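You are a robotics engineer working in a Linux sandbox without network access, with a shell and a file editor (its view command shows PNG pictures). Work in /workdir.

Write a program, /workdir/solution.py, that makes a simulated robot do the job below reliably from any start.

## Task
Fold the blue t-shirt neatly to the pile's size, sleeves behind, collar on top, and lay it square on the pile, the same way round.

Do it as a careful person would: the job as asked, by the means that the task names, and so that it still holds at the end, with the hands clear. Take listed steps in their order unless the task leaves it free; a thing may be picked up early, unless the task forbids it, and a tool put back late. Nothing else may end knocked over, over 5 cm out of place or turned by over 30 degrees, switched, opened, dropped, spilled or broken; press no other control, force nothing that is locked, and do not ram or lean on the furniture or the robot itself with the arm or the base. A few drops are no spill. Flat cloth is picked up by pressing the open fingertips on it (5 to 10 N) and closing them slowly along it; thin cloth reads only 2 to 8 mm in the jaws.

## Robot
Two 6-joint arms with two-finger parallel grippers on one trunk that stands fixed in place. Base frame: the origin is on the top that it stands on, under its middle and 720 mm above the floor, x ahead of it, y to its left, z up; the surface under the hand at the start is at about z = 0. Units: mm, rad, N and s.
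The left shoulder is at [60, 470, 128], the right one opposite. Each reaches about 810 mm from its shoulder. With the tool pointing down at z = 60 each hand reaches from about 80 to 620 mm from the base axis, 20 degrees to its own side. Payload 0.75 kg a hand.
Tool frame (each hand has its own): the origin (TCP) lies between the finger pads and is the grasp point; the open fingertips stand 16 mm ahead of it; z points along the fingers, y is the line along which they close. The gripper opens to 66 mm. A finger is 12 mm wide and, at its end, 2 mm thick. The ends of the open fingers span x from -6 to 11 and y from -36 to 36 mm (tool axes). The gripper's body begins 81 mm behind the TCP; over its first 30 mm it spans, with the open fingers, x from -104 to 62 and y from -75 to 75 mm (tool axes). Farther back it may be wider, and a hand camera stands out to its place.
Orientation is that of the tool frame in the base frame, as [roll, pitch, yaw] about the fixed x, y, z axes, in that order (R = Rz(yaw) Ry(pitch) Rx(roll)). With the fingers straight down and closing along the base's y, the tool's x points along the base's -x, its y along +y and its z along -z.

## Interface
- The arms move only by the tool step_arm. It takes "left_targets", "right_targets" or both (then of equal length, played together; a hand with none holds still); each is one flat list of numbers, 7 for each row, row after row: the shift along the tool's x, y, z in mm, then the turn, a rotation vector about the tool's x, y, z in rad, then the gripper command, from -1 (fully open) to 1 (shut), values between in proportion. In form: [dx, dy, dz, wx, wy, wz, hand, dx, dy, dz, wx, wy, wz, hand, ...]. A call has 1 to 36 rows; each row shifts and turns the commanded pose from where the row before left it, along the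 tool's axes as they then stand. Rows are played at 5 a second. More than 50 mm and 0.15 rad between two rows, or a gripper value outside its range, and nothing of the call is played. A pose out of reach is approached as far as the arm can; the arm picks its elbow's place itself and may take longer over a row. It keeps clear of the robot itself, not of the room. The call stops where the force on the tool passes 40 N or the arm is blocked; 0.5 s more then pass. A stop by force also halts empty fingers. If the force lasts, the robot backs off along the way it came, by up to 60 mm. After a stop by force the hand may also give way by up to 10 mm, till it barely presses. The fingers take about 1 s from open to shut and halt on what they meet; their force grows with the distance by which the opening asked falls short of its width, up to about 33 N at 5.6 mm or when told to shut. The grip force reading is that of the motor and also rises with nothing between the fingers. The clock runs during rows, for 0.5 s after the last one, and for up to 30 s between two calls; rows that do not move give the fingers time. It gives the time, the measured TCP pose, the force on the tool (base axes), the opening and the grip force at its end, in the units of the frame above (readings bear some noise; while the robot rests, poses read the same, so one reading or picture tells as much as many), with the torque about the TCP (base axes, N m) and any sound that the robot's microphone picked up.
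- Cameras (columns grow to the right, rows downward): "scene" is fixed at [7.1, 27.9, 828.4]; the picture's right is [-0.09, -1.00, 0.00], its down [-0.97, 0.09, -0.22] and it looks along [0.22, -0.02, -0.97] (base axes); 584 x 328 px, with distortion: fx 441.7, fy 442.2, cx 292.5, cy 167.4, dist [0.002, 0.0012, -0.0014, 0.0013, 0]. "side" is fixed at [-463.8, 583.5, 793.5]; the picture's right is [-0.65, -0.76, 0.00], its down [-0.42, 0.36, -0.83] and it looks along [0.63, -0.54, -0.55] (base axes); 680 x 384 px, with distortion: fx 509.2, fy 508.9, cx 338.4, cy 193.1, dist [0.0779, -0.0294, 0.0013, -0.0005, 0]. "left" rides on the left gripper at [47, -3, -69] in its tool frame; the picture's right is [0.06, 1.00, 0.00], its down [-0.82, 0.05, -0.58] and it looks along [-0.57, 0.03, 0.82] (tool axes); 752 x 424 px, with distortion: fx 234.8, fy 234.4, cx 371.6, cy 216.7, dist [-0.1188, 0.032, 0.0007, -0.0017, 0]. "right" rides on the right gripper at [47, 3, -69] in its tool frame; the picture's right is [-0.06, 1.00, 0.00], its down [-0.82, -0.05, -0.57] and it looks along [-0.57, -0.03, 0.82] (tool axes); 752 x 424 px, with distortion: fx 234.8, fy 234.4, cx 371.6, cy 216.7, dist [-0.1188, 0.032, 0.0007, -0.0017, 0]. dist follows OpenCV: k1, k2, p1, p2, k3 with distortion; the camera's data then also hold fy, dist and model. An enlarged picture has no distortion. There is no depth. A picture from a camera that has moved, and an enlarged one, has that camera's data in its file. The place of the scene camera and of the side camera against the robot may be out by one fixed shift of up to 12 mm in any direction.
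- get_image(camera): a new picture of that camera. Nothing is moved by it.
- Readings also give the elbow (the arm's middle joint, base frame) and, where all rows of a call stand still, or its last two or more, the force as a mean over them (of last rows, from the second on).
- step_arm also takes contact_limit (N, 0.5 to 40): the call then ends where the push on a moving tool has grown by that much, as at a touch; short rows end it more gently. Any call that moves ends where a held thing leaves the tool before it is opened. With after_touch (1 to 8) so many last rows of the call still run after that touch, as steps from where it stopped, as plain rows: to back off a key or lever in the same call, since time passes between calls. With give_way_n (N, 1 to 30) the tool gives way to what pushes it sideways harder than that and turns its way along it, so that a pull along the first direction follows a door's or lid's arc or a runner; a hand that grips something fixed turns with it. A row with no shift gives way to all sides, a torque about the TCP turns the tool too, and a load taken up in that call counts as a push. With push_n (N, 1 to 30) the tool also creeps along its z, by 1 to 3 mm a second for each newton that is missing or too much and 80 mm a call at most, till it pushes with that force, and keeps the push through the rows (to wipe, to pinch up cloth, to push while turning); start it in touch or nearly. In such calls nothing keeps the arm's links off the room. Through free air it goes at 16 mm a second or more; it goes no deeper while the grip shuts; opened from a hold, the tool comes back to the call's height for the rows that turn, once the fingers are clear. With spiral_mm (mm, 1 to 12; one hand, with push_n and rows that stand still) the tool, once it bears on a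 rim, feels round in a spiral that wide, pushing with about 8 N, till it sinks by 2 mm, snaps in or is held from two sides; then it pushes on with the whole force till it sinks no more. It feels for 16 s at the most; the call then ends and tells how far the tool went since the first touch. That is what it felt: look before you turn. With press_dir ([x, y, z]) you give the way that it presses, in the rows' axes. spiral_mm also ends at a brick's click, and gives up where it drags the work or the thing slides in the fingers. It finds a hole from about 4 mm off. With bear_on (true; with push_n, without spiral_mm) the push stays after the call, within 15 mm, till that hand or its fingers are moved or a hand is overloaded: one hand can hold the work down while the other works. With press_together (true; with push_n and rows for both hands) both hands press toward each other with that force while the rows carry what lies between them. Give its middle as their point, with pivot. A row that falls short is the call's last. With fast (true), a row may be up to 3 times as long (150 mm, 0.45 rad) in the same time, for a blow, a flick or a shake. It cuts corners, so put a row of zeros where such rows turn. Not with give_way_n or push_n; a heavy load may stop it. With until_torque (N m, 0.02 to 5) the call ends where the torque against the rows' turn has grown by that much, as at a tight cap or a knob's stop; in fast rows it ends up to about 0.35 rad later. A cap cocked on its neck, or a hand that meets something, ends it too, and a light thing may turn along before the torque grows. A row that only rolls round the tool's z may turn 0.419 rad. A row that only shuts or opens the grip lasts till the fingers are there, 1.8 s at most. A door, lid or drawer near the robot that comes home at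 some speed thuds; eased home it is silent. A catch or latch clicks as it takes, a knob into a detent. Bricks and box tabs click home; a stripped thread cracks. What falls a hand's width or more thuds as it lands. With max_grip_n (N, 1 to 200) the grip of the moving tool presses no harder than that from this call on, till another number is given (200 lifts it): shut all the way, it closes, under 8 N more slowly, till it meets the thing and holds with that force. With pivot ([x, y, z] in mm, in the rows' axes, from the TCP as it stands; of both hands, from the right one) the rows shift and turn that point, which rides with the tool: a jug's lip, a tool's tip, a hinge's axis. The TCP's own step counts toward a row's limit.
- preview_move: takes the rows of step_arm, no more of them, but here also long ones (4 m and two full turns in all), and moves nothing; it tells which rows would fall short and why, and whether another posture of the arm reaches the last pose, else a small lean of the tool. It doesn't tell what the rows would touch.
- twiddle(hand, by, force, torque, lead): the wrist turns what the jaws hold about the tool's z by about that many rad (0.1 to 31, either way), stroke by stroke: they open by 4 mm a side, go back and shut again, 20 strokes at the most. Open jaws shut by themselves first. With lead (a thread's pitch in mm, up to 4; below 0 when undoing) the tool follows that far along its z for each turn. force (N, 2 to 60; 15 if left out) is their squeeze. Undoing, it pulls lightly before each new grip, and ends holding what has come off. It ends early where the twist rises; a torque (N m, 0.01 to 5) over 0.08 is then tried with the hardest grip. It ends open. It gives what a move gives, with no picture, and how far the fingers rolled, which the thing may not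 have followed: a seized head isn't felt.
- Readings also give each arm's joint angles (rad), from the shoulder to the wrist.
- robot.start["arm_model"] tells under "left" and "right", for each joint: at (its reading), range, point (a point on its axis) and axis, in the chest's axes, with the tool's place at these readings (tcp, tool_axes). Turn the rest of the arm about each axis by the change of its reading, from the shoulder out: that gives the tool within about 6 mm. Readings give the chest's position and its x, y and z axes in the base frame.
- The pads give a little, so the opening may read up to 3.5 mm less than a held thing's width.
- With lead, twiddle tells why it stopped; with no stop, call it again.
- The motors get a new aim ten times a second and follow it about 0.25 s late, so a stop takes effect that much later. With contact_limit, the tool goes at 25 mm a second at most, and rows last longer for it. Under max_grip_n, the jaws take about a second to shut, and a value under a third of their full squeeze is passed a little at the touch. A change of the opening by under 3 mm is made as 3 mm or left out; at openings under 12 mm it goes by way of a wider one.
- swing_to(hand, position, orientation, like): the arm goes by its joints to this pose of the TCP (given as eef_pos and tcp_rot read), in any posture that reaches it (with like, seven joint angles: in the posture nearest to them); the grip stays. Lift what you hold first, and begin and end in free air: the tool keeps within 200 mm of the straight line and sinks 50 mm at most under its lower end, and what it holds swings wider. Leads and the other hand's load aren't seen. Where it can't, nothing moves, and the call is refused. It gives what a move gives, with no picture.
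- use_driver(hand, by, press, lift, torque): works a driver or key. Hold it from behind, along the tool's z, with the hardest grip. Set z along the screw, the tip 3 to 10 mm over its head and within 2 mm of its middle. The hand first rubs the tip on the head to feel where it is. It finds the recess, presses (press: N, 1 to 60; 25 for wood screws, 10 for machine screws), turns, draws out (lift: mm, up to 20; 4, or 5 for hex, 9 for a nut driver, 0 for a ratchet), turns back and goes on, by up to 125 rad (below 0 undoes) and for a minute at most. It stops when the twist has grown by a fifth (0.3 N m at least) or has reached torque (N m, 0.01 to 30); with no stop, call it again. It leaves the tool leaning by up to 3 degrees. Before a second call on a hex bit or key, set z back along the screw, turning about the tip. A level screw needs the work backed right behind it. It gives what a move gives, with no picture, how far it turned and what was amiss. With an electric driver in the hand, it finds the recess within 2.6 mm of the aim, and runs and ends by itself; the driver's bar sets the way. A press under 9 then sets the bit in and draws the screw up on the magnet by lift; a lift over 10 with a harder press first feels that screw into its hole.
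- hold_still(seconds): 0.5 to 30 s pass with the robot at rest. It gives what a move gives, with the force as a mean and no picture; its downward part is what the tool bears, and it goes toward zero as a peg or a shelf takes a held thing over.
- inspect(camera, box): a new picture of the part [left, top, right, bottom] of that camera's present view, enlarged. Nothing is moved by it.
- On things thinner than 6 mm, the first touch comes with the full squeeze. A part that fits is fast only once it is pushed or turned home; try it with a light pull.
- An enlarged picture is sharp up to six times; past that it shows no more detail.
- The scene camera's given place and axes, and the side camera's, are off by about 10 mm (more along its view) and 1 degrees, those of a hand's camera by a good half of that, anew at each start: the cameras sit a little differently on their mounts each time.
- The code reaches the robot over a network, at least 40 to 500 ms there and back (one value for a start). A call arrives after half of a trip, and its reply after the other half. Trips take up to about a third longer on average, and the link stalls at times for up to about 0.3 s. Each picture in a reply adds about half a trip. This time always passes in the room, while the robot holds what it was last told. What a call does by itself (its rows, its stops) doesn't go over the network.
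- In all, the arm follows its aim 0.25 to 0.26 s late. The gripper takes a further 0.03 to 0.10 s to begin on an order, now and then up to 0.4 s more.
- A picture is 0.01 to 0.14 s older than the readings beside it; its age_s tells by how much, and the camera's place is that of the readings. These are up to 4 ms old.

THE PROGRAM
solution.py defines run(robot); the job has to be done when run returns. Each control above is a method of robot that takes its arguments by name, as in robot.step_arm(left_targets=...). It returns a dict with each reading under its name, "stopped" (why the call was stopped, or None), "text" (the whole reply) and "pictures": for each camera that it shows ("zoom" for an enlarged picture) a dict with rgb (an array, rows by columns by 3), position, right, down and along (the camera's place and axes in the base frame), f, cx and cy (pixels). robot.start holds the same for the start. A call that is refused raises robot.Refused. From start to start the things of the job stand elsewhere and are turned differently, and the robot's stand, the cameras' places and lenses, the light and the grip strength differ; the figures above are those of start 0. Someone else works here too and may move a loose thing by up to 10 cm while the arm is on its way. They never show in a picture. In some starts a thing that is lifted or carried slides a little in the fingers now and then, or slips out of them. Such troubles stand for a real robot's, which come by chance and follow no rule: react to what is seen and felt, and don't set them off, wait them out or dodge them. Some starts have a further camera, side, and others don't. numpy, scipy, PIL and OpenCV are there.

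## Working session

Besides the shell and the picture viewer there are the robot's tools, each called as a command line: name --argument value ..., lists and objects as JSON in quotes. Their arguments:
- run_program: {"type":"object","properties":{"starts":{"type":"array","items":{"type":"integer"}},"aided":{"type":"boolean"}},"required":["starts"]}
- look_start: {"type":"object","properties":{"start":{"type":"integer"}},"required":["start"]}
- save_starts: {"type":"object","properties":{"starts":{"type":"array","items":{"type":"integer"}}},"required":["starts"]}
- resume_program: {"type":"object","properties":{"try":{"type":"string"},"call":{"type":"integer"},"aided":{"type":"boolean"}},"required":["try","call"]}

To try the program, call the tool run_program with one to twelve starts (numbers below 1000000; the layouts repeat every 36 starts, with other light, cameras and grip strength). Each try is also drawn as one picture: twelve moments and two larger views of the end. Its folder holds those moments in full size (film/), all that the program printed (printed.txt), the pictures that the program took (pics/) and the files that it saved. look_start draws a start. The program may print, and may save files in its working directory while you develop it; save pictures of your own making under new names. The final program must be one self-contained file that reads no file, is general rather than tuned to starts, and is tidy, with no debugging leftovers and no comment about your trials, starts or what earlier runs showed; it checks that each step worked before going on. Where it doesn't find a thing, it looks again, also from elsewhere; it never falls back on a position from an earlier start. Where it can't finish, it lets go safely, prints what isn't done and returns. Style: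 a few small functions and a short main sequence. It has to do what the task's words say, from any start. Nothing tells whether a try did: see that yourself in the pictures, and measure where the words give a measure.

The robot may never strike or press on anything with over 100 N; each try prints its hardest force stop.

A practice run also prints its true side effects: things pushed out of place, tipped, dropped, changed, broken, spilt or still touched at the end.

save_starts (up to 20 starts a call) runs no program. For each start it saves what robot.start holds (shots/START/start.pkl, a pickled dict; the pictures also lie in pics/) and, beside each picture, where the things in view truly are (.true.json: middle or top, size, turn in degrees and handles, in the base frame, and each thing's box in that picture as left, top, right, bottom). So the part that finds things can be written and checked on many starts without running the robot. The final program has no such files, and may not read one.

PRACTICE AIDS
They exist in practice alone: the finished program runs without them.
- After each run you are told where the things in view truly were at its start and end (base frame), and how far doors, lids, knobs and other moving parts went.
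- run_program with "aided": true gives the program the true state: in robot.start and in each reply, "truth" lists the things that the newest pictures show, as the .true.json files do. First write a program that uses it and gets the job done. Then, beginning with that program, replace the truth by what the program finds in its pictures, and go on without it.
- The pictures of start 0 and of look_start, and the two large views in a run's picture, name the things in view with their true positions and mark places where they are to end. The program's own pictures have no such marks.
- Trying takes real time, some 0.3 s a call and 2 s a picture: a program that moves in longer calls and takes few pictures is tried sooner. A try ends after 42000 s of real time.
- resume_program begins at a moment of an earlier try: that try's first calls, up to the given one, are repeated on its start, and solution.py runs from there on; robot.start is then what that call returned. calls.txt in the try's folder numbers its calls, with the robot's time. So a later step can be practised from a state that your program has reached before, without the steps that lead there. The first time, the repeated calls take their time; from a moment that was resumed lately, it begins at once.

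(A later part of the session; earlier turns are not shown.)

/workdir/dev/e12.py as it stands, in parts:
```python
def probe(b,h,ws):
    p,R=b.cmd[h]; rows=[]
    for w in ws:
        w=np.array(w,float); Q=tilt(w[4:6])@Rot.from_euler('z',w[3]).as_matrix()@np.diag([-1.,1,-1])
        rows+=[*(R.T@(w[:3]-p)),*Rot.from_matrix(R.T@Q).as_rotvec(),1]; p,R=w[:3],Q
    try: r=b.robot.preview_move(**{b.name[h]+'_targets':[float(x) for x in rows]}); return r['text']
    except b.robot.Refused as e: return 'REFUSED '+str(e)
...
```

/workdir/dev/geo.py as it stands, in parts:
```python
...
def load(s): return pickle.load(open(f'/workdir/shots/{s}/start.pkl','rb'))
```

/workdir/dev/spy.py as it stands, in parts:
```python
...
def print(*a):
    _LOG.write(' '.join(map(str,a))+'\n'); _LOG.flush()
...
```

```bash
cd /workdir/dev; sed -n 1,420p core.py
```

```text
"""Fold the crumpled blue t-shirt and lay it on the pile.

The shirt is lifted by its cuffs and spread, taken again at the hem and at a shoulder, laid down
to and fro so that both sides and sleeves fold behind, picked up across its middle and laid doubled
on the pile. Lengths are in mm and angles in rad, in the base frame unless a Frame is named.
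"""
from collections import namedtuple
from contextlib import suppress

import cv2
import numpy as np
from scipy.ndimage import binary_fill_holes
from scipy.spatial.transform import Rotation

HANDS = ("left", "right")
SIDE = {"left": 1, "right": -1}
ARM_ROOT = {hand: np.array([60.0, 470 * SIDE[hand], 128]) for hand in HANDS}
REACH = 778
OPEN, SHUT, KEEP = 66, 0, np.nan

# The spread shirt: u across from its middle, v from the collar down to the hem.
HALF_SHIRT = [(0, 8), (30, 6), (53, 0), (140, 43), (247, 100), (199, 180), (157, 171), (157, 422)]
SHIRT = HALF_SHIRT + [(-u, v) for u, v in HALF_SHIRT[::-1]]
FOLDED_LENGTH = 222
HALF, LEAN, MORE, JAWS = 60, 0.58, 0.2, 56

# The crumpled shirt from above: u runs from the cuff at one end to the cuff at the other.
HEAP = [(238, 22), (208, 51), (195, 46), (148, 56), (112, 73), (85, 61), (61, 70), (38, 52), (37, 13),
        (25, 5), (5, 4), (-6, -18), (8, -29), (11, -38), (-7, -83), (17, -107), (44, -97), (61, -103),
        (133, -69), (161, -84), (189, -60), (196, -46), (249, -22)]

# A place to pinch: its point on an outline, the way that the hand faces there, the hand's lean and opening,
# the part of the outline (middle, half size) by which it is found, and how far (mm, rad) it may be from a guess.
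Grip = namedtuple("Grip", "name outline point facing lean jaws spot size doubt z")
CUFFS = (Grip("the first cuff", HEAP, (8, -14), (1, 0), 0.3, 50, (8, -14), (90, 100), (110, 0.15), 18),
         Grip("the second cuff", HEAP, (230, -10), (-1, 0), 0.3, 44, (230, -10), (90, 100), (110, 0.15), 8))
HEM = Grip("the hem", SHIRT, (97, 401), (0, -1), 0.25, 40, (130, 415), (85, 60), (75, 0.6), 5)
SHOULDER = Grip("the shoulder", SHIRT, (97, 36), (0, 1), 0.2, 44, (80, 15), (100, 60), (36, 0.2), 6)

# The rim of the pile's top (u, v from its middle toward the collar, z); its print is a hole in the outline.
HALF_RIM = [(0, 95, 30), (19, 96, 31), (37, 100, 32), (52, 104, 31), (64, 94, 33), (79, 89, 33), (90, 82, 33),
            (89, 44, 37), (87, 0, 39), (85, -55, 38), (83, -92, 36), (77, -104, 33), (54, -108, 33), (0, -112, 32)]
RIM = np.array(HALF_RIM + [(-u, v, z) for u, v, z in HALF_RIM[-2::-1]], float)
HALF_PILE = [corner[:2] for corner in HALF_RIM] + [(0, -69), (21, -60), (30, -39), (21, -18), (0, -9)]
PILE = HALF_PILE + [(-u, v) for u, v in HALF_PILE[::-1]]
RIM_LEVEL, PILE_TOP = 35, 42

# Views of the pile for the hand beside it and for the other: distance, slant outward and sideways, turn of the hand.
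NEAR_VIEWS = [(340, 0, 0, 0), (200, 0, 0.2, -1.8), (200, -0.15, 0, 0), (200, 0, -0.25, 1.8), (340, 0, -0.2, 1.8)]
FAR_VIEWS = [(340, 0.65, -0.3, -1.8), (340, 0.9, 0, 0), (200, 0.9, -0.3, 0), (200, 0.65, 0, 1.5), (340, 0.6, 0, 1.8)]
USUAL_OFFSETS = np.radians([0.9, 0.25, 0.3, 2.3, 2.3, 2.5, 0.5, 0.5])


class Trouble(Exception):
    """A step has not worked and the job cannot go on."""


# ---------------------------------------------------------------- geometry

def unit(angle):
    return np.array([np.cos(angle), np.sin(angle)])


def heading(vector):
    return np.arctan2(vector[1], vector[0])


def left_of(vector):
    return np.array([-vector[1], vector[0]])


def wrap(angle, around=0.0, period=2 * np.pi):
    return around + (angle - around + period / 2) % period - period / 2


class Frame:
    """Axes on the table with v along angle; u lies to its right, or to its left if flip is -1."""

    def __init__(self, origin, angle, flip=1):
        self.origin, self.angle, self.flip = np.array(origin, float), angle, flip
        self.v = unit(angle)
        self.u = -flip * left_of(self.v)

    def at(self, points):
        return self.origin + np.asarray(points, float) @ [self.u, self.v]

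    def inside(self, xy):
        return (np.asarray(xy) - self.origin) @ np.transpose([self.u, self.v])

    def pinned(self, point, xy, turn=0.0):
        """This frame turned and shifted so that its own point comes to lie at xy."""
        angle = self.angle + turn
        return Frame(xy - Frame((0, 0), angle, self.flip).at(point), angle, self.flip)


# ---------------------------------------------------------------- arms

def aim(xy=(KEEP, KEEP), z=KEEP, yaw=KEEP, lean=(KEEP, KEEP), jaws=KEEP):
    """A goal for one hand. It faces along yaw, closes across that, and its fingers tilt toward lean."""
    return np.array([*xy, z, yaw, *lean, jaws], float)


def tilt(lean):
    return Rotation.from_rotvec(np.asarray(lean) @ [[0, -1, 0], [1, 0, 0]])


def orientation(lean, yaw):
    return tilt(lean) * Rotation.from_euler("yz", [np.pi, yaw])


def posture(hand, wrists):
    """For each place of the wrist: the upper arm's angle from upright and the forearm's direction."""
    arm = wrists - ARM_ROOT[hand]
    length, level = np.linalg.norm(arm, axis=1), np.linalg.norm(arm[:, :2], axis=1)
    slope, bend = np.arctan2(level, arm[:, 2]), np.arccos(np.minimum(length / 606, 1))
    return slope - bend, np.c_[arm[:, :2] * (np.sin(slope + bend) / level)[:, None], np.cos(slope + bend)]


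def joints(hand, position, rotation):
    """Points and axes of the arm's six joints at a tool pose, and of two tilts of the tool itself."""
    root, (tool_x, tool_y, fingers) = ARM_ROOT[hand], rotation.apply(np.eye(3))
    wrist, tips = position - 200 * fingers, position + 16 * fingers
    forearm = posture(hand, wrist[None])[1][0]
    across = (*left_of(unit(heading(wrist - root))), 0)
    axes = np.array([(0, 0, 1), across, across, forearm, np.cross(forearm, fingers), fingers, tool_x, tool_y])
    points = np.array([root, root, wrist - 300 * forearm, wrist, wrist, wrist, tips, tips])
    return points, axes / np.linalg.norm(axes, axis=1)[:, None]


def displaced(hand, pose, offsets):
    """The tool pose that results when the joints are turned by small offsets."""
    (position, rotation), (points, axes) = pose, joints(hand, *pose)
    turns = axes * offsets[:, None]
    return position + np.cross(turns, position - points).sum(0), Rotation.from_rotvec(turns.sum(0)) * rotation


def strain(hand, tcp, leans):
    """How far each lean is from what the arm can do at tcp without meeting its own stand."""
    fingers = tilt(leans).apply([0, 0, -1])
    wrist, out = tcp - 200 * fingers, (tcp - ARM_ROOT[hand])[:2]
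    upper_arm, forearm = posture(hand, wrist)
    pole = np.hypot(wrist[:, 0] - np.interp(wrist[:, 2], [100, 420], [0, -100]),
                    np.maximum(wrist[:, 1] * SIDE[hand] - 40, 0))
    most_lean = np.interp(np.linalg.norm(out), [120, 160, 205, 260], [0.05, 0.42, 0.7, 2])
    excess = [np.linalg.norm(wrist - ARM_ROOT[hand], axis=1) - 596, 300 * (upper_arm - 1.39), 90 - pole,
              200 * (np.cos(2.08) - (forearm * fingers).sum(1)), 200 * (leans @ unit(heading(out)) - most_lean)]
    return np.maximum(excess, 0).sum(0)


def nearest_lean(hand, goal):
    """The goal's lean, or the nearest one that the arm can take."""
    lean = goal[4:6]
    if strain(hand, goal[:3], lean[None])[0] > 0:
        for spacing in (0.1, 0.01):
            leans = lean + spacing * np.mgrid[-16:17, -16:17].reshape(2, -1).T
            lean = leans[np.argmin(strain(hand, goal[:3], leans) + np.linalg.norm(leans - goal[4:6], axis=1))]
    return lean


def into_reach(hand, xy):
    """The least shift that brings a place within the hand's reach."""
    back = ARM_ROOT[hand][:2] - xy
    return back * max(0, 1 - REACH / np.linalg.norm(back))


def tool_pose(hand, goal):
    return goal[:3], orientation(nearest_lean(hand, goal), goal[3])


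def levelled(hand, goal):
    """The goal turned so that the hand faces the way it has to lean, which keeps both fingertips level."""
    lean = nearest_lean(hand, goal)
    return aim(goal[:2], goal[2], heading(lean), lean, goal[6])


class Arms:
    """Moves the hands through goals. The readings and the commands sent differ from the truth by the joints' offsets."""

    def __init__(self, robot):
        self.robot, self.readings, self.goal, self.sent = robot, robot.start, {}, {}
        self.offsets, self.mounts = {hand: np.zeros(8) for hand in HANDS}, {hand: [] for hand in HANDS}
        for hand in HANDS:
            self.take_measured(hand, self.opening(hand))

    def read_pose(self, hand):
        return np.array(self.readings[hand + "_eef_pos"]), Rotation.from_euler("xyz", self.readings[hand + "_tcp_rot"])

    def pose(self, hand):
        return displaced(hand, self.read_pose(hand), self.offsets[hand])

    def opening(self, hand):
        return self.readings[hand + "_gripper_width"]

    def holds(self, hand):
        return 1 < self.opening(hand) < 15

    def take_measured(self, hand, jaws):
        self.sent[hand], (position, rotation) = self.read_pose(hand), self.pose(hand)
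        fingers = rotation.apply([0, 0, 1])
        lean = unit(heading(fingers)) * np.arccos(np.clip(-fingers[2], -1, 1))
        yaw = heading((tilt(lean).inv() * rotation).apply([-1, 0, 0]))
        self.goal[hand] = aim(position[:2], position[2], wrap(yaw, heading(position - ARM_ROOT[hand])), lean, jaws)

    def plan(self, leg, hands, step):
        """Rows that lead the hands to the goals of one leg, each with the pose where it ends."""
        start = dict(self.goal)
        for hand in set(hands) & set(leg):
            goal = self.goal[hand] = np.where(np.isnan(leg[hand]), start[hand], leg[hand])
            goal[:2] += into_reach(hand, goal[:2])
            goal[3] = wrap(goal[3], heading(goal[:2] - ARM_ROOT[hand][:2]))
        ways = {hand: self.goal[hand] - start[hand] for hand in hands}
        count = max(max(np.linalg.norm(way[:3]) / leg.get("step", step), np.linalg.norm(way[3:6]) / 0.13)
                    for way in ways.values())
        for share in np.linspace(0, 1, max(int(np.ceil(count)), leg.get("rows", 1)) + 1)[1:]:
            poses = {hand: displaced(hand, tool_pose(hand, start[hand] + ways[hand] * share), -self.offsets[hand])
                     for hand in hands}
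            steps = {hand: (poses[hand][0] - self.sent[hand][0], (self.sent[hand][1].inv() * poses[hand][1]).as_rotvec())
                     for hand in hands}
            parts = 1 + int(max(max(np.linalg.norm(shift) / 49.5, np.linalg.norm(turn) / 0.149)
                                for shift, turn in steps.values()))
            for _ in range(parts):
                row = {}
                for hand, (shift, turn) in steps.items():
                    position, rotation = self.sent[hand]
                    row[hand] = [*rotation.inv().apply(shift / parts), *turn / parts,
                                 np.clip(1 - self.goal[hand][6] / 33, -1, 1)]
                    self.sent[hand] = position + shift / parts, rotation * Rotation.from_rotvec(turn / parts)
                yield row, dict(self.sent)

    def move(self, *legs, step=45, **options):
        """Play legs like {hand: aim(...)}; a leg may also name its "step" in mm or its least number of "rows"."""
        hands = [hand for hand in HANDS if any(hand in leg for leg in legs)]
        rows = [row for leg in legs for row in self.plan(leg, hands, step)]
        for first in range(0, len(rows), 36):
            batch = rows[first:first + 36]
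            targets = {hand + "_targets": [float(x) for row, _ in batch for x in row[hand]] for hand in hands}
            self.readings = self.robot.step_arm(**targets, **options)
            short = max(np.linalg.norm(self.read_pose(hand)[0] - batch[-1][1][hand][0]) for hand in hands) > 55
            if self.readings["stopped"] or short:
                for hand in hands:
                    self.take_measured(hand, self.goal[hand][6])
                raise Trouble(self.readings["stopped"] or "an arm fell short of its goal")

    def miss(self, hand, goal):
        """What sag and friction have left of the way to a goal, in a form that can be added to goals."""
        return np.r_[goal[:3] - self.pose(hand)[0], 0, 0, 0, 0]

    def rise(self, hands, z):
        low = [hand for hand in hands if self.goal[hand][2] < z]
        if low:
            self.move({hand: aim(z=z) for hand in low})

    def park(self, hands=HANDS):
        self.rise(hands, 170)
        self.move({hand: aim((215, 370 * SIDE[hand]), 320, -SIDE[hand] * np.pi / 2, (0, -0.22 * SIDE[hand]), OPEN)
                   for hand in hands})

    def let_go(self, hands, away=(0, 0)):
        """Open a little, so that the fingers do not spread the cloth, and draw them out of it."""
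        goals = {hand: self.goal[hand] for hand in hands}
        self.move(dict({hand: aim(jaws=30) for hand in hands}, rows=3),
                  dict({hand: aim(goal[:2] + away, goal[2] + 45) for hand, goal in goals.items()}, step=25),
                  {hand: aim(z=max(130, goal[2] + 60)) for hand, goal in goals.items()})

    def put_down(self):
        holding = [hand for hand in HANDS if self.goal[hand][6] == SHUT]
        if holding:
            self.move({hand: aim(z=min(self.goal[hand][2], 90)) for hand in holding}, step=30)
            self.let_go(holding)

    def press_and_shut(self, hands, force):
        """Press the open fingertips down and shut them; the command is left as deep as the hand crept."""
        down = np.mean([self.pose(hand)[1].inv().apply([0, 0, -1]) for hand in hands], 0)
        self.move(dict({hand: aim() for hand in hands}, rows=7), {hand: aim(jaws=SHUT) for hand in hands},
                  push_n=force, press_dir=(down / np.linalg.norm(down)).tolist(), max_grip_n=25)
        for hand in hands:
            self.goal[hand][2] = self.pose(hand)[0][2] - 5
            self.sent[hand] = np.r_[self.sent[hand][0][:2], self.read_pose(hand)[0][2] - 5], self.sent[hand][1]
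        weak = [hand for hand in hands if self.readings[hand + "_grip_force"] < 15]
        if weak:
            self.move({hand: aim(jaws=SHUT) for hand in weak}, max_grip_n=18)

    def pinch(self, goals, what, thickness=1, force=6, farther=3):
        """Pinch up the cloth under the goals. A grip thinner than thickness is spread out again and tried harder."""
        goals = {hand: levelled(hand, goal) for hand, goal in goals.items()}
        for attempt in range(4):
            self.move(dict(goals, rows=3), step=25)
            self.move({hand: aim((goal + self.miss(hand, goal))[:2] + unit(goal[3]) * farther * attempt)
                       for hand, goal in goals.items()}, {hand: aim(z=21) for hand in goals}, step=10)
            self.press_and_shut(goals, force + 2 * attempt)
            goals = {hand: goal for hand, goal in goals.items()
                     if not self.holds(hand) or (self.opening(hand) < thickness and attempt < 2)}
            if not goals:
                return
            self.move({hand: aim(jaws=goal[6]) for hand, goal in goals.items()})
        raise Trouble("the fingers got no hold of " + what)

    def carry(self, *legs, step=45):
        """Move, and check that every hand that held the shirt still does."""
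        holding = [hand for hand in HANDS if self.goal[hand][6] == SHUT]
        self.move(*legs, step=step)
        if not all(self.holds(hand) for hand in holding):
            raise Trouble("the shirt slipped out of the fingers")

    def carry_exactly(self, *legs, step):
        """Carry leg by leg, adding to each leg what the one before fell short by."""
        extra = {hand: np.zeros(7) for hand in HANDS}
        for leg in legs:
            self.carry(dict(leg, **{hand: leg[hand] + extra[hand] for hand in HANDS}), step=step)
            extra = {hand: self.miss(hand, self.goal[hand]) for hand in HANDS}


# ---------------------------------------------------------------- seeing

def project(camera, points):
    rays = np.asarray(points, float) - camera["position"]
    depth = np.maximum(rays @ camera["along"], 1e-3)
    x, y = rays @ camera["right"] / depth, rays @ camera["down"] / depth
    k1, k2, p1, p2 = camera["dist"][:4]
    r2 = np.minimum(x * x + y * y, 9)
    gain = 1 + k1 * r2 + k2 * r2 * r2
    return np.stack([camera["f"] * (x * gain + 2 * p1 * x * y + p2 * (r2 + 2 * x * x)) + camera["cx"],
                     camera["fy"] * (y * gain + p1 * (r2 + 2 * y * y) + 2 * p2 * x * y) + camera["cy"]], -1)


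def blue(view):
    """+1 on the shirt and -1 off it, with the table as the measure of grey."""
    r, g, b = np.log(view.rgb + 12).transpose(2, 0, 1)
    b, g = b - r, g - r
    grey = (np.abs(b + 0.05) < 0.22) & (np.abs(g - 0.45 * b) < 0.07) & (view.rgb.min(2) > 50) & (view.rgb.max(2) < 240)
    if grey.any():
        b, g = b - np.median(b[grey]), g - np.median(g[grey])
    sure = (b > 0.3) & (g > 0.1) & (b > g)
    washed_out = (b > np.interp(view.rgb[..., 2], [215, 252], [0.3, 0.1])) & (b > g - 0.02) & (g > 0.03)
    count, patches = cv2.connectedComponents((sure | washed_out).astype(np.uint8))
    shirt = (np.bincount(patches[sure], minlength=count) > 40)[patches]
    return np.where(binary_fill_holes(shirt), 1, -1)


def pale(view):
    """Up to +1 where it is lighter and greener than round about, like the pile's top, and down to -1."""
    rgb = cv2.blur(view.rgb, (3, 3))
    light = np.log((rgb.min(2) + 20) / (265 - rgb.min(2))) + rgb @ np.float32([-1, 2, -1]) / 50
    around = np.ones([int(56 * view.camera["f"] / (view.camera["position"][2] - view.z)) | 1] * 2)
    high = cv2.dilate(np.where(view.clear, light, -9), around)
    low = cv2.erode(np.where(view.clear, light, 9), around)
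    return np.clip(2 * (2 * light - high - low) / (np.abs(high - low) + 0.5), -1, 1)


def fingertips(pose, opening):
    return pose[0] + pose[1].apply([(6, side * opening / 2, 16) for side in (-1, 1)])


def mount_error(camera, pose, opening):
    """How far a hand's camera sits from its given place, judged by where it sees the dark fingertips; [] if unclear."""
    tips = fingertips(pose, opening)
    grey, expected, offsets = np.log(camera["rgb"].mean(2, dtype=np.float32) + 20), project(camera, tips), []
    for side, tip in zip((-1, 1), expected):
        wedge = np.ones((61, 61), np.float32)
        cv2.fillPoly(wedge, [np.array([(0, 0), (60, 30), (60, 70), (18, 70), (-4, 16)]) * (side, 1) + (30, 20)], 0)
        around = cv2.getRectSubPix(grey, (121, 121), (tip[0], tip[1] + 10))
        _, score, _, at = cv2.minMaxLoc(cv2.matchTemplate(around, wedge, cv2.TM_CCOEFF_NORMED))
        if score < 0.72:
            return []
        offsets += [at[0] - 30, at[1] - 30]
    slopes = [(project(camera, tips - axis) - expected).ravel() for axis in pose[1].apply(np.eye(3))]
    return [np.linalg.lstsq(np.transpose(slopes), offsets, rcond=None)[0]]


class View:
    """A new picture, read on a level plane: +1 on the colour sought, -1 off it, 0 where it does not tell."""

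    def __init__(self, arms, name, colour, z):
        self.name, self.z = name, z
        self.camera = self.picture = arms.robot.get_image(camera=name)["pictures"][name]
        self.rgb = cv2.GaussianBlur(self.picture["rgb"].astype(np.float32), (0, 0), 0.8)
        self.clear = np.ones(self.rgb.shape[:2], np.uint8)
        if name in HANDS:
            self.read_pose = arms.read_pose(name)
            arms.mounts[name] += mount_error(self.picture, self.read_pose, arms.opening(name))
            self.place_camera(arms)
            finger = np.array([(-16, -16), (10, -12), (330, 30), (450, 30), (450, 330), (60, 330), (-18, 25)])
            for side, tip in zip((-1, 1), project(self.camera, fingertips(arms.pose(name), arms.opening(name)))):
                cv2.fillPoly(self.clear, [np.int32(tip + finger * (side, 1))], 0)
        self.evidence = np.float32(colour(self) * self.clear)

    def place_camera(self, arms):
        """Allow for what is known by now of the joints' offsets and of the camera's mount."""
        position, rotation = displaced(self.name, self.read_pose, arms.offsets[self.name])
        turn, mount = rotation * self.read_pose[1].inv(), np.median(arms.mounts[self.name] or [(0, 0, 0)], 0)
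        self.camera = dict(self.picture, **{axis: turn.apply(self.picture[axis]) for axis in ("right", "down", "along")})
        self.camera["position"] = position + turn.apply(self.picture["position"] - self.read_pose[0]) + rotation.apply(mount)

    def __call__(self, xy):
        pixels = project(self.camera, np.concatenate([xy, np.full_like(xy[..., :1], self.z)], -1))
        return cv2.remap(self.evidence, pixels.astype(np.float32), None, cv2.INTER_LINEAR)


def square(half, cell):
    line = np.arange(-int(half / cell), int(half / cell) + 1) * float(cell)
    return np.stack(np.meshgrid(line, line), -1)


def fit(view, outline, frame, spot, size, reach, span, cell=2):
    """Shift frame by up to reach and turn it by up to span till the outline, within size of its
    point spot, suits the view best. Gives that frame and the share of the outline that agrees."""
    grid = square(max(size), cell)
    inside = np.zeros(grid.shape[:2], np.uint8)
    cv2.fillPoly(inside, [np.int32(((np.array(outline) - spot) / cell + len(grid) // 2) * 16)], 1, shift=4)
    depth = cell * (cv2.distanceTransform(inside, cv2.DIST_L2, 5) - cv2.distanceTransform(1 - inside, cv2.DIST_L2, 5))
    window = np.clip(3 - 3 * np.linalg.norm(grid / size, axis=2), 0, 1)
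    weights = np.float32(np.sign(depth) * np.exp(-(np.clip(depth, -99, 99) / 22) ** 2) * window)
    best, search = (frame, -1), square(max(size) + reach, cell) + spot
    for turn in np.linspace(-span, span, 2 * int(span / 0.045) + 1):
        tried = frame.pinned(spot, frame.at(spot), turn)
        scores = cv2.matchTemplate(view(tried.at(search)), weights, cv2.TM_CCORR) / np.abs(weights).sum()
        _, score, _, at = cv2.minMaxLoc(scores)
        if score > best[1]:
            best = tried.pinned(spot, tried.at(spot + (np.array(at) - len(scores) // 2) * cell)), score
    return best
```

```bash
cd /workdir/dev; sed -n 420,700p core.py
```

```text
    return best


def edge(view, start, way, reach=150):
    """The distance from start along way at which the colour ends."""
    distances = np.arange(0.0, reach)
    band = start + distances[:, None, None] * way + np.arange(-12, 13, 3)[:, None] * left_of(way)
    return distances[np.argmax(np.cumsum(view(band).mean(1)))]


def home_in(arms, hand, grip, frame):
    """Bring a hand down over a grip, fitting its outline anew on the way; gives the goal for the pinch."""
    arms.rise([hand], 150)
    for z, doubt in ((150, grip.doubt), (105, (26, 0.15)), (62, (12, 0))):
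        facing = frame.at(grip.facing) - frame.origin
        arms.move({hand: aim(frame.at(grip.point), z, heading(facing), facing * grip.lean, OPEN)})
        frame, score = fit(View(arms, hand, blue, grip.z), grip.outline, frame, grip.spot, grip.size, *doubt)
        if score < 0.4:
            raise Trouble(grip.name + " was not found")
    return aim(frame.at(grip.point), 45, heading(facing), facing * grip.lean, grip.jaws)


def look_down(arms, hand, point, along, colour, z, height):
    """The view of a point on the level z from a hand that faces along or against the given way."""
    facing = unit(wrap(heading(along), heading(point - ARM_ROOT[hand][:2]), np.pi))
    arms.rise([hand], z + 75)
    arms.move({hand: aim(point + (32 - 0.21 * height) * facing, max(z + height, arms.goal[hand][2]),
                         heading(facing), (0, 0), OPEN)}, {hand: aim(z=z + height)})
    return View(arms, hand, colour, z)


def middle_across(arms, hand, point, along, height=60):
    """The middle of the folded shirt beside point, its width there and the view."""
    view = look_down(arms, hand, point, along, blue, 8, height)
    left, right = (edge(view, point, side * left_of(along)) for side in (1, -1))
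    return point + left_of(along) * (left - right) / 2, left + right, view


def find_end(arms, hand, tip, out):
    """The middle of the folded shirt's end that points along out, and its width there."""
    for height in (140, 75):
        middle, width, view = middle_across(arms, hand, tip - 35 * out, out, height)
        tip = middle + out * (edge(view, middle - 30 * out, out) - 30)
    return tip, width


def find_heap(arms):
    for name in ("scene", *HANDS):
        heap, score = fit(View(arms, name, blue, 12), HEAP, Frame((100, 0), np.pi / 2), (120, -15), (190, 150), 300, np.pi, 4)
        if score > 0.5:
            return heap
    raise Trouble("the crumpled shirt was not found")


def fit_pile(view, frame, reach, span):
    return fit(view, PILE, frame, (0, 0), (170, 190), reach, span, 4)


def look_at_pile(arms, hand, pile, distance, outward, sideways, turn):
    out = unit(heading(pile.origin - ARM_ROOT[hand][:2]))
    yaw = heading(out) + turn * SIDE[hand]
    lean = outward * out + sideways * SIDE[hand] * left_of(out) - 0.19 * unit(yaw)
    tcp = (*pile.origin, RIM_LEVEL) - orientation(lean, yaw).apply((47 - 0.19 * distance, 0, 0.98 * distance - 69))
    arms.move({hand: aim(tcp[:2], tcp[2], yaw, lean, OPEN)})
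    return View(arms, hand, pale, RIM_LEVEL)


def near_and_far(pile):
    return HANDS if pile.origin[1] > 0 else HANDS[::-1]


def rim_equations(view, seen, pile):
    """What each clear bit of the rim tells: its factors for the arm's offsets and the pile's x, y and turn, and its gap."""
    bits = [(a + (b - a) * share, left_of(unit(heading(b - a)))) for a, b in zip(RIM, RIM[1:])
            for share in np.linspace(0, 1, 2 * int(np.linalg.norm(b - a) / 12) + 1)[1::2]]
    (rim, outward), steps = map(np.array, zip(*bits)), np.arange(-12, 12.1, 0.5)
    sums = np.cumsum(view(seen.at(rim[:, None, :2] + outward[:, None] * (steps[:, None] - 0.25))), 1)
    found = np.c_[seen.at(rim[:, :2] + outward * steps[sums.argmax(1), None]), [view.z] * len(rim)]
    rim, outward, rays = np.c_[pile.at(rim[:, :2]), rim[:, 2]], outward @ [pile.u, pile.v], found - view.camera["position"]
    normals = np.c_[outward, -(rays[:, :2] * outward).sum(1) / rays[:, 2]]
    shifts = [np.cross(axis, found - point) for point, axis in zip(*joints(view.name, *view.read_pose))]
    shifts += [(-1, 0, 0), (0, -1, 0), np.cross(rim - (*pile.origin, 0), (0, 0, 1)), rim - found]
    clear = (sums.max(1) - np.maximum(sums[:, -1], 0) > 6) & (normals[:, 2] > 0)
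    return np.transpose([(normals * shift).sum(1) for shift in shifts])[clear]


def adjust(arms, pile, fits):
    """Alter the joints' offsets and the pile's place so that the fits of all views agree, outliers apart."""
    rows = []
    for view, seen in fits:
        own = rim_equations(view, seen, pile)
        rows.append(np.c_[own[:, :8] * (view.name == "left"), own[:, :8] * (view.name == "right"), own[:, 8:]])
    factors, gaps = np.vstack(rows)[:, :-1], np.vstack(rows)[:, -1]
    stiffness = np.diag((4 / np.r_[USUAL_OFFSETS, USUAL_OFFSETS, 100, 100, 1]) ** 2)
    pull, weights = stiffness @ np.r_[arms.offsets["left"], arms.offsets["right"], 0, 0, 0], 1
    for _ in range(10):
        change = np.linalg.solve(factors.T * weights @ factors + stiffness, factors.T * weights @ gaps - pull)
        weights = 1 / (1 + ((gaps - factors @ change) / 2.5) ** 2)
    arms.offsets = {"left": arms.offsets["left"] + change[:8], "right": arms.offsets["right"] + change[8:16]}
    return Frame(pile.origin + change[16:18], pile.angle + change[18])


def reconcile(arms, views, pile):
    """The pile's place by all views, which also settle which end is the collar."""
    pile = max(pile, Frame(pile.origin, pile.angle + np.pi), key=lambda end: sum(fit_pile(v, end, 90, 0.25)[1] for v in views))
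    for doubt in ((90, 0.25), (30, 0.1), (8, 0)):
        fits = [(view, *fit_pile(view, pile, *doubt)) for view in views]
        pile = adjust(arms, pile, [(view, seen) for view, seen, score in fits if score > 0.2])
        for view in views:
            view.place_camera(arms)
    return pile


def survey(arms, pile):
    """Look at the pile from many postures of both arms; this gives its place and the offsets of their joints."""
    views = []
    for hand, plan in zip(near_and_far(pile), (NEAR_VIEWS, FAR_VIEWS)):
        views += [look_at_pile(arms, hand, pile, *how) for how in plan]
        arms.park([hand])
    return reconcile(arms, views, pile)


def pile_guesses(arms):
    """Likely places of the pile as the parked hands and the scene camera see them, the best first."""
    fits = [fit_pile(View(arms, name, pale, RIM_LEVEL), Frame((200, 230 * side), 0), 140, np.pi)
            for hand, side in SIDE.items() for name in (hand, "scene")]
    return [frame for frame, _ in sorted(fits, key=lambda found: -found[1])]


def find_pile(arms):
    for guess in pile_guesses(arms):
        hand = near_and_far(guess)[0]
        pile, score = fit_pile(look_at_pile(arms, hand, guess, *NEAR_VIEWS[0]), guess, 120, np.pi)
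        if score > 0.33:
            return survey(arms, pile)
        arms.park([hand])
    raise Trouble("the pile was not found")


def check_pile(arms, pile):
    """The pile's place, found anew if it has been moved."""
    hand = near_and_far(pile)[0]
    seen, score = fit_pile(look_at_pile(arms, hand, pile, *NEAR_VIEWS[0]), pile, 120, 0.5)
    arms.park([hand])
    stayed = score > 0.25 and np.abs(pile.inside(seen.at(RIM[:, :2])) - RIM[:, :2]).max() < 13
    return pile if stayed else find_pile(arms)


# ---------------------------------------------------------------- folding

def take(arms, frame, thickness=1, **grips):
    goals = {hand: home_in(arms, hand, grip, frame) for hand, grip in grips.items()}
    arms.pinch(goals, " and ".join(grip.name for grip in grips.values()), thickness)


def spread(arms, way):
    """Let the shirt hang by its cuffs and lay it face up with the hem toward x * way; the left hand lets go."""
    x, y, early, last = (330, 68, (-48, -44), 175) if way > 0 else (160, 130, (40, 10), 140)

    def hold(back, half, z, lean, **pace):
        return dict({hand: aim((x - way * back, y + side * half), z, -side * np.pi / 2, (0, -side * lean))
                     for hand, side in SIDE.items()}, **pace)
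    arms.carry(dict({hand: aim(z=100) for hand in HANDS}, step=30), hold(way * (x - 270), 160, 280, 0.5),
               hold(early[0], 210, 400, 0.6), hold(early[1], 228, 365, 0.5, step=25), hold(0, 228, 320, 0.4, step=15))
    left_x = max(190, x - 225 * way)
    arms.carry(hold(90, 228, 260, 0.4),
               dict(left=aim((left_x, y + 228), last, lean=(0, -0.3)), right=aim((max(135, x - 225 * way), y - 228), last)),
               dict(left=aim((left_x, y + 210), 150 if way > 0 else 70)))
    arms.let_go(["left"])
    arms.move(dict(left=aim((280, y + 170), 300, jaws=OPEN)))
    return Frame((0, 0), np.pi / 2 * (1 - way), way).pinned(HEM.point, (315, -42) if way > 0 else (162, 56))


def lay_collar(arms, way):
    """Hang the shirt by cuff and hem and lay its collar part flat; the right hand lets go."""
    y, cuff = (-200, (180, 120)) if way > 0 else (0, (160, 105))

    def spot(ahead, left):
        return 282 + way * ahead, y + left
    arms.carry(dict(left=aim(z=100), right=aim(z=200), step=30),
               dict(left=aim((270 + 40 * way, y + 170), 400, -np.pi / 2 * (1 + way / 2), (0, -0.3)),
                    right=aim((270 - 40 * way, y - 70), 300, np.pi / 2 * (1 + way / 2), (0, 0.2))),
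               dict(left=aim(spot(-70, 215), 530, -np.pi / 2, (0, 0)), right=aim(spot(-70, -90), 430, np.pi / 2 * (1 + way), (0, 0))),
               dict(left=aim(spot(-165, 198), 480), right=aim(spot(-160, -120), 405), step=25))
    arms.carry(dict(left=aim(spot(-140, 216), 365), right=aim(spot(-130, -100), 290)),
               dict(left=aim(spot(-20, 360), 150), right=aim(spot(*cuff), 70)), step=35)
    arms.let_go(["right"])
    return Frame((0, 0), np.pi / 2 + 0.3 * way, way).pinned(SHOULDER.point, spot(80, 44))


def free_place(pile, way):
    """Where the long folded strip can lie clear of the pile, in reach of both hands."""
    angle, middle, shift = (1.47, (287, -50), (0, -1)) if way > 0 else (2.1, (290, 55), (0.3, 1))
    rim = pile.at(square(1, 0.2).reshape(-1, 2) * (95, 112))
    for distance in range(0, 200, 5):
        strip = Frame((0, 0), angle, way).pinned((0, 211), middle + distance * np.array(shift))
        if (np.abs(strip.inside(rim) - (0, 211)) > (139, 223)).any(1).all():
            return strip
    raise Trouble("there is no room beside the pile")


def fold_sides(arms, strip):
    """Hang the shirt by one side and lay it down to and fro, so that both sides come to lie under it."""
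    def hold(u, z, lean=0.0, **pace):
        return dict({hand: aim(strip.at((u, v)), z, heading(-strip.v * SIDE[hand]), -strip.v * SIDE[hand] * 0.15 - strip.u * lean)
                     for hand, v in (("right", SHOULDER.point[1] - 3), ("left", HEM.point[1] + 3))}, **pace)
    y = arms.goal["left"][1]
    arms.carry(dict(left=aim(z=200), right=aim(z=100), step=30),
               dict(left=aim((280, y - 12), 390, -np.pi / 2, (0, -0.2)), right=aim((280, y - 382), 390, np.pi / 2, (0, 0.2))),
               hold(119, 370), hold(119, 370, rows=3))
    arms.carry(hold(15, 305), hold(-85, 230), hold(-117, 199), step=30)
    arms.carry(hold(-97, 189), hold(-39, 161, 0.1), hold(15, 109, 0.3), hold(44, 79, 0.5), hold(77, 54, 0.5),
               hold(93, 28, 0.5, step=12), step=25)
    arms.let_go(HANDS, away=strip.u * 12)


def measure_strip(arms, strip):
    """The strip's frame with its origin where it is to be doubled."""
    collar, collar_width = find_end(arms, "right", strip.at((0, 4)), -strip.v)
    arms.park(["right"])
    hem, hem_width = find_end(arms, "left", strip.at((0, 422)), strip.v)
    along = unit(heading(hem - collar))
    middle, width, _ = middle_across(arms, "left", collar + along * (FOLDED_LENGTH - 6), along)
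    arms.park(["left"])
    print("strip", collar, hem, middle, collar_width, width, hem_width)
    return Frame(middle, heading(-along))


def astride(frame, v, z, way, lean, **pace):
    """Goals for both hands, facing each other across the v axis of frame and shifted together into reach."""
    places = {hand: frame.at((HALF * way * side, v)) for hand, side in SIDE.items()}
    shift = sum(into_reach(hand, place) for hand, place in places.items())
    return dict({hand: aim(places[hand] + shift, z, heading(-frame.u * way * side),
                           -frame.u * way * side * (lean - 0.16 * way * side)) for hand, side in SIDE.items()}, **pace)


def lay_on_pile(arms, fold, pile):
    """Lift the strip across its middle, so that it hangs doubled, and lay it down from the collar on."""
    way = -np.sign(pile.v[0])
    arms.move(astride(fold, 0, 200, way, LEAN), astride(fold, 0, 80, way, LEAN))
    arms.pinch({hand: np.r_[goal[:6], JAWS] for hand, goal in astride(fold, 0, 45, way, LEAN).items()}, "the strip", 3.9, 9, 0)
    high, start = PILE_TOP + FOLDED_LENGTH + 25, pile.at((0, 155))
    lifted = fold.at((0, 110 if way < 0 else 0))
    turn = wrap(pile.angle - fold.angle)
    arms.carry(astride(fold, 10, 90, way, LEAN, step=25),
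               *[astride(Frame(lifted + (start - lifted) * share, fold.angle + turn * share), 0, high, way, LEAN + MORE * share)
                 for share in np.linspace(0, 1, 5)], step=30)
    arms.carry_exactly(*[astride(pile, v, PILE_TOP + z, way, LEAN + MORE, rows=3)
                         for v, z in ((150, 225), (135, 212), (74, 180), (-25, 88), (-82, 40), (-102, 27))], step=25)
    arms.let_go(HANDS, away=-pile.v * 15)


def fold_shirt(arms):
    arms.park()
    pile = find_pile(arms)
    heap = find_heap(arms)
    way = -np.sign(heap.u[1])
    take(arms, heap, left=CUFFS[int(way < 0)], right=CUFFS[int(way > 0)])
    take(arms, spread(arms, way), thickness=2.65, left=HEM)
    take(arms, lay_collar(arms, way), right=SHOULDER)
    strip = free_place(pile, way)
    fold_sides(arms, strip)
    fold = measure_strip(arms, strip)
    lay_on_pile(arms, fold, check_pile(arms, pile))


def run(robot):
    arms = Arms(robot)
    try:
        fold_shirt(arms)
    except (Trouble, robot.Refused) as trouble:
        print("Not done:", trouble)
        with suppress(Trouble, robot.Refused):
            arms.put_down()
    with suppress(Trouble, robot.Refused):
        arms.park()
```

```bash
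cd /workdir/dev; cat probe.py; echo ------; cat ghost.py; echo ------; cat real.py; echo -----; cat spy.py; echo ----; cat mk.py; cat dry.sh
```

```text
import pickle,time
def run(robot):
    arms=Arms(robot); arms.park(); h='left'; arms.move({h:aim((260,-60),250,-np.pi/2,(0,-.6),30)})
    rng=np.random.default_rng(int(abs(sum(robot.start['left_eef_pos']))*10)); out=[]; t0=time.time()
    while len(out)<500 and time.time()-t0<300:
        tcp=np.array([rng.uniform(-100,110),rng.uniform(-260,-90),rng.choice([69,90,130,220,260,285])]); yaw=-np.pi/2+rng.uniform(-.65,.65); lean=unit(rng.uniform(-3.3,-1.3))*rng.uniform(.2,1.45)
        f=tilt(lean).apply([0,0,-1]); w=tcp-200*f; up,fore=posture(h,w[None])
        if np.linalg.norm(w-ARM_ROOT[h])>596 or up[0]>1.39 or fore[0]@f<np.cos(2.08) or w[0]<-50 or w[0]>190: continue
        R=orientation(lean,yaw); p0,R0=arms.sent[h]; mid=tcp+(130,30,10); rows=[*R0.inv().apply(mid-p0),*(R0.inv()*R).as_rotvec(),0,*R.inv().apply(tcp-mid),0,0,0,0]
        out.append((tcp,yaw,lean,robot.preview_move(left_targets=[float(x) for x in rows])['text']))
    pickle.dump(out,open('probe.pkl','wb')); print(len(out))
------
def _setup(s):
    _G['ghost']=True; Arms.holds=lambda a,h:True
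    def pinch(a,goals,what):
        T=_shirt()
        if T and 'cuff' in what:
            A,B=np.array(T['own_corners'][2:])[:,:2]; H=Frame(A,heading(B-A)+np.pi/2); print('  CUFFS',*[min((H.inside(g[:2])-c.point for c in CUFFS),key=np.linalg.norm) for g in sorted(goals.values(),key=lambda g:H.inside(g[:2])[0])])
        _G['floor']=105; L={h:levelled(h,g) for h,g in goals.items()}; print('  LEVEL',what,[int(np.degrees(wrap(L[h][3]-goals[h][3]))) for h in L]); a.move({h:np.r_[g[:6],SHUT] for h,g in L.items()})
    Arms.pinch=pinch
    tp=tool_pose
    def floor(h,g):
        g=g.copy()
        if np.abs(_G['P'].inside(g[:2])).max()>125 if 'P' in _G else True: g[2]=max(g[2],_G.get('floor',0))
        return tp(h,g)
    globals()['tool_pose']=floor
    _hook('fit',lambda r,v,o,f,*a:(f,1) if o is SHIRT else None)
    _hook('find_pile',lambda r,*a:_G.__setitem__('P',r))
------
def _setup(s):
    def stage(tag,F=lambda r,*a:r): return lambda r,*a:_tell(tag,F(r,*a))
    _hook('spread',stage('spread')); _hook('lay_collar',stage('collar')); _hook('fold_sides',stage('strip',lambda r,a,f:f))
    _hook('measure_strip',lambda r,a,f:_tell('fold',r,()))
    _hook('carry_exactly',before=lambda *a,**k:_tell('hang',_pile(),('scene','side')),cls=Arms)
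    v=_VAR.get(round(float(np.sum(s.start['left_eef_pos'])+np.sum(s.start['right_eef_pos'])),1),{}); globals().update(v); print('VARIANT',v)
    def trials(r,arms,strip):
        way=strip.flip; F=Frame(strip.at((0,0)),strip.angle+np.pi)
        for v,(jaws,force) in zip((-355,-288),_G.get('T',globals().get('TRIALS',()))):
            if v==-355: arms.park(); arms.move(astride(F,v,200,way,LEAN))
            arms.move(astride(F,v,80,way,LEAN)); goals={h:levelled(h,np.r_[g[:6],jaws]) for h,g in astride(F,v,45,way,LEAN).items()}
            arms.move(dict(goals,rows=3),{h:aim(z=21) for h in goals},step=15); arms.press_and_shut(goals,force); w=[arms.opening(h) for h in HANDS]
            arms.move({h:aim(z=50) for h in HANDS},step=15); print('  TRIAL',jaws,force,w,[(arms.opening(h),arms.readings[h+'_grip_force']) for h in HANDS])
            arms.move({h:aim(z=18) for h in HANDS},step=15); arms.move({h:aim(jaws=jaws) for h in HANDS}); arms.move({h:aim(z=80) for h in HANDS})
        if globals().get('TRIALS'): arms.park()
    _hook('fold_sides',trials)
def _finish(s):
    a=_G['arms']; P=_pile(); print('FINISH'); _tell('end',P,('scene','side'))
    n,f=near_and_far(P); look_at_pile(a,n,P,340,0,0,0); _tell('end',P,()); a.park([n]); look_at_pile(a,f,P,260,.9,0,0); a.park([f])
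-----


# ======================= dev only =======================
import sys as _sys, time as _time, pickle as _pickle, traceback as _tb
np.set_printoptions(suppress=True,precision=1,linewidth=200)
_LOG=open('log.txt','w'); _REC=[]; _G={}
def print(*a):
    _LOG.write(' '.join(map(str,a))+'\n'); _LOG.flush()
_BODY=np.array([[x,y,z] for x in np.linspace(-104,62,6) for y in np.linspace(-75,75,5) for z in(-81,-111)]+[[x,y,z] for x in(47,85) for y in(-22,22) for z in(-55,-100)]+[[x,y,z] for x in(-30,30) for y in(-30,30) for z in(-160,-200,-230)]+[[0,y,z] for y in(-36,36) for z in(-40,16)])
_W={}
def _where():
    f=_sys._getframe(2); n=[]
    while f and f.f_code.co_name not in('run','_run'):
        if f.f_code.co_name not in('move','carry','picture','__init__','<dictcomp>','<listcomp>','_w','<lambda>','fold_shirt','carry_exactly'): n.append(f.f_code.co_name)
        f=f.f_back
    return '.'.join(n[::-1])
def _warn(tag,poses):
    P={h:p+R.apply(_BODY) for h,(p,R) in poses.items()}; d={'hands':np.linalg.norm(P['left'][:,None]-P['right'],axis=2).min()-30}
    for h,Q in P.items():
        x=np.interp(Q[:,2],[100,420],[0,-100]); d['pole'+h[0]]=(np.hypot(Q[:,0]-x,Q[:,1])-np.where(Q[:,2]<105,48,22)).min()-20
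        d['window'+h[0]]=570-Q[:,0].max(); d['base'+h[0]]=np.linalg.norm((Q-ARM_ROOT[h])[:,:2],axis=1).min()-70
    for k,v in d.items():
        if v<_W.get((tag,k),0): _W[tag,k]=v
class Spy:
    def __init__(s,robot): s.r=robot; s.start=robot.start; s.Refused=robot.Refused; s.truth=robot.start.get('truth'); s.n=0; s.dry=type(robot).__name__=='Fake'
    def step_arm(s,**a):
        tag=_where(); t0=_time.time(); A=_G['arms']; r=s.r.step_arm(**a); s.n+=1
        print('%d %s wall %.0f clock %s %s'%(s.n,tag,_time.time()-t0,r.get('clock'),r['stopped'] or ''))
        for h in HANDS:
            if h+'_targets' in a:
                R=Rotation.from_euler('xyz',r[h+'_tcp_rot']); M=R.as_matrix()
                print('    %s cmd %s off %s rot %s tilt %.0f cross %.0f F %s w %.1f gf %.0f'%(h[0],A.sent[h][0].round(),r[h+'_eef_pos']-A.sent[h][0],np.degrees((R*A.sent[h][1].inv()).as_rotvec()),np.degrees(np.arccos(np.clip(-M[2,2],-1,1))),np.degrees(np.arcsin(M[2,1])),r[h+'_force'],r[h+'_gripper_width'],r[h+'_grip_force']))
        x=[e for e in r['text'].split('chest axes')[1].split('\n')[1:] if e.strip()]+[e for e in r['text'].split('clock')[0].split('\n') if e.strip() and not s.dry]
        if x and x!=_G.get('x'): print('    TEXT',' '.join(x)[:400])
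        _G['x']=x; _REC.append((tag,{k:v for k,v in r.items() if k not in('text','pictures')},dict(A.goal)))
        return r
    def get_image(s,camera):
        r=s.r.get_image(camera=camera); s.n+=1
        if r.get('truth'): s.truth=r['truth']
        _REC.append(('pic '+camera,{k:v for k,v in r['pictures'][camera].items() if k!='rgb'},r.get('truth'),_where())); return r
    def __getattr__(s,k): return getattr(s.r,k)
def _shirt():
    T=[t for t in _G['spy'].truth or [] if 'blue' in t['name']]; return T[0] if T else None
def _pile():
    if _G['spy'].dry and 'pile' not in _G: _G['pile']=Frame((75,215),np.radians(151))
    T=sorted([t for t in _G['spy'].truth or [] if 'folded' in t['name']],key=lambda t:-t['centre'][2])
    if T and T[0]['centre'][2]>25: _G['pile']=Frame(T[0]['centre'][:2],np.radians(T[0]['yaw']+90))
    return _G.get('pile')
def _tell(tag,F=None,cams=('scene',)):
    for c in cams:
        if c!='side' or c in _G['spy'].start['pictures']: _G['spy'].get_image(camera=c)
    t=_shirt()
    if t: print('  TRUTH',tag,[[*(F.inside(p[:2]) if F else np.array(p[:2])).round().astype(int).tolist(),int(p[2])] for p in(*t['own_corners'],t['neck'])],'top',t['top_z'],'corners',[(F.inside(p[:2]) if F else np.array(p[:2])).round().astype(int).tolist() for p in t['corners']])
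def _hook(name,after=None,before=None,cls=None):
    f=getattr(cls,name) if cls else globals()[name]
    def _w(*a,**k):
        if before: before(*a,**k)
        r=f(*a,**k); q=after(r,*a,**k) if after else None
        return r if q is None else q
    setattr(cls,name,_w) if cls else globals().__setitem__(name,_w)
def _fit(r,view,outline,frame,spot,*a):
    if _G.get('quiet'): _G['quiet'].append(r[1]); return (frame,1) if _G['spy'].dry else None
    print('    FIT %.2f moved'%r[1],frame.inside(r[0].at(spot))-spot,'turn %.0f'%np.degrees(r[0].angle-frame.angle)); _REC.append(('fit',r[0].origin,r[0].angle,r[0].flip,r[1])); _G['frame']=r[0]
    if outline is PILE and _pile(): print('      vs truth',_pile().inside(r[0].at(spot))-spot,'%.0f'%np.degrees(wrap(r[0].angle-_pile().angle)))
    if _G['spy'].dry and a[1]<150: return frame,1
def _reconciled(r,arms,views,pile):
    q=np.array(_G.pop('quiet')[1:]).reshape(5,-1); print('  VOTE %.3f %.3f'%(q[0].mean(),q[1].mean()),'scores',(q[-1]*100).astype(int)); print('  MOUNT',[(len(m),np.median(m,0)) for m in arms.mounts.values() if m])
    if _G['spy'].dry: arms.offsets={h:np.zeros(8) for h in HANDS}
    print('  OFFSETS',*[np.degrees(o) for o in arms.offsets.values()]); _REC.append(('offsets',dict(arms.offsets))); return _pilecheck('near',r)
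def _pilecheck(tag,F):
    P=_pile()
    if P: print('  PILE',tag,P.inside(F.origin),'turn %.1f'%np.degrees(wrap(F.angle-P.angle)))
    _REC.append(('pile',F.origin,F.angle))
    if _G['spy'].dry: return P
_plan=Arms.plan
def _plan2(s,leg,hands,step):
    tag=_where().replace('._plan2','')
    for row in _plan(s,leg,hands,step): _warn(tag,row[1]); yield row
Arms.plan=_plan2
_hook('__init__',lambda r,s,robot:_G.__setitem__('arms',s),cls=Arms)
_hook('fit',_fit)
_hook('pile_guesses',lambda r,a:[_pilecheck('guess',g) or g for g in r])
_hook('reconcile',_reconciled,lambda *a:_G.__setitem__('quiet',[0]))
_hook('find_end',lambda r,a,h,tip,out:print('    END moved',Frame(tip,heading(out)).inside(r[0]),'width',r[1]) or ((tip,180) if _G['spy'].dry or _G.get('ghost') else None))
_hook('middle_across',lambda r,a,h,p,*k:(p,180,r[2]) if _G['spy'].dry or _G.get('ghost') else None)
_hook('free_place',lambda r,*a:print('  STRIP at',r.origin))
_run=run
def run(robot):
    _G['spy']=s=Spy(robot); t0=_time.time(); _pile()
    try: _setup(s); _run(s); _finish(s)
    except Exception: print('CRASH',_tb.format_exc())
    print('WARN',' '.join('%s/%s:%d'%(*k,v) for k,v in _W.items() if v<-10)); print('total wall %.0f'%(_time.time()-t0)); _pickle.dump(_REC,open('log.pkl','wb'))
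def _finish(s): pass
----
"mk.py 'starts:dict' ... -> dev solution with per-start variants"
import sys,pickle,numpy as np
V={}
for a in sys.argv[1:]:
    ks,d=a.split(':',1)
    for k in ks.split(','):
        s=pickle.load(open(f'/workdir/shots/{k}/start.pkl','rb')); V.setdefault(round(float(np.sum(s['left_eef_pos'])+np.sum(s['right_eef_pos'])),1),{}).update(eval('dict(%s)'%d))
open('/workdir/solution.py','w').write(''.join(open(f).read() for f in('core.py','spy.py','real.py'))+'_VAR=%r\n'%V)
for k in "$@"; do python3 fake.py $k 2>/dev/null; echo $k $(grep -E "STRIP|CRASH|Not done" /tmp/log.txt) $(grep LEVEL /tmp/log.txt | grep -o "\[.*") $(grep WARN /tmp/log.txt | tr ' ' '\n' | grep -E "$PAT"); done
```

```bash
cd /workdir/dev; cat > q1.py <<'E'
import pickle,glob,collections,re,numpy as np
from core import *
D=[]
for f in sorted(glob.glob('../runs/023_start*/probe.pkl')):
    d=pickle.load(open(f,'rb')); D+=[(f,*x) for x in d]
C=collections.Counter(re.sub(r'[-\d.]+','#',x[4])[:260] for x in D)
for k,v in C.most_common(12): print(v,repr(k))
E
python3 q1.py; cat kin.py | head -40
```

```text
2259 'every row is in reach'
420 "left hand would fall short: row # (row #: the arm would meet the robot's body; short by # mm and # rad; no clear posture reaches the last pose from here; it does with the tool turned by [#, #, #] rad about the base axes)"
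65 "left hand would fall short: row # (row #: the arm would meet the robot's body; short by # mm and # rad; no clear posture reaches the last pose from here)"
65 "left hand would fall short: row # (row #: the arm would meet the robot's body; short by # mm and # rad; another posture of the arm reaches the last pose)"
50 'left hand would fall short: row # (row #: joint # at its end (# is at the shoulder); short by # mm and # rad; another posture of the arm reaches the last pose)'
30 'left hand would fall short: row # (row #: joint # at its end (# is at the shoulder); short by # mm and # rad; no clear posture reaches the last pose from here; it does with the tool turned by [#, #, #] rad about the base axes)'
27 "left hand would fall short: row #, # (row #: the arm can't take that pose from this posture; short by # mm and # rad; no clear posture reaches the last pose from here; it does with the tool turned by [#, #, #] rad about the base axes)"
14 "left hand would fall short: row #, # (row #: the arm can't take that pose from this posture; short by # mm and # rad; another posture of the arm reaches the last pose)"
11 'left hand would fall short: row #, # (row #: joint # at its end (# is at the shoulder); short by # mm and # rad; no clear posture reaches the last pose from here; it does with the tool turned by [#, #, #] rad about the base axes)'
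10 "left hand would fall short: row #, # (row #: the arm would meet the robot's body; short by # mm and # rad; no clear posture reaches the last pose from here; it does with the tool turned by [#, #, #] rad about the base axes)"
9 "left hand would fall short: row # (row #: the arm can't take that pose from this posture; short by # mm and # rad; another posture of the arm reaches the last pose)"
8 'left hand would fall short: row # (row #: the arm is stretched; short by # mm and # rad; another posture of the arm reaches the last pose)'
import numpy as np
from scipy.spatial.transform import Rotation as Rot
SH={'left':np.array([60.,470,128]),'right':np.array([60.,-470,128])}
U,F,T=305.9,300.0,199.8
def planar(r,z,tilt):
    """r: horizontal distance of TCP from shoulder, tilt outward from down; returns shoulder,elbow,wrist angles or None"""
    wr=r-T*np.sin(tilt); wz=z-128+T*np.cos(tilt); d=np.hypot(wr,wz)
    if d>U+F-0.5: return None
    q=np.arccos((d*d-U*U-F*F)/(2*U*F))
    a=np.arctan2(wr,wz)-np.arctan2(F*np.sin(q),U+F*np.cos(q))  # upper arm from vertical
    w=np.pi-tilt-(a+q)
    return a-0.197,q+0.197,w
if __name__=='__main__':
    print(planar(np.hypot(249.3,299.6),229,0)); print(planar(np.hypot(218.4,302.8),384.9,0))
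    print('min tilt (deg) for r (cols), z (rows)')
    rs=range(150,800,50); print('    ',*['%4d'%r for r in rs])
    for z in (20,60,120,200,300,400,450,500,550,600,650,700,750):
        row=[]
        for r in rs:
            for t in range(0,140):
                s=planar(r,z,np.radians(t))
                if s and s[2]<2.1 and 0.45<s[1]<3.0 and -1.7<s[0]<1.2: break
            else: t=-1
            row.append('%4d'%t)
        print('%4d'%z,*row)
```

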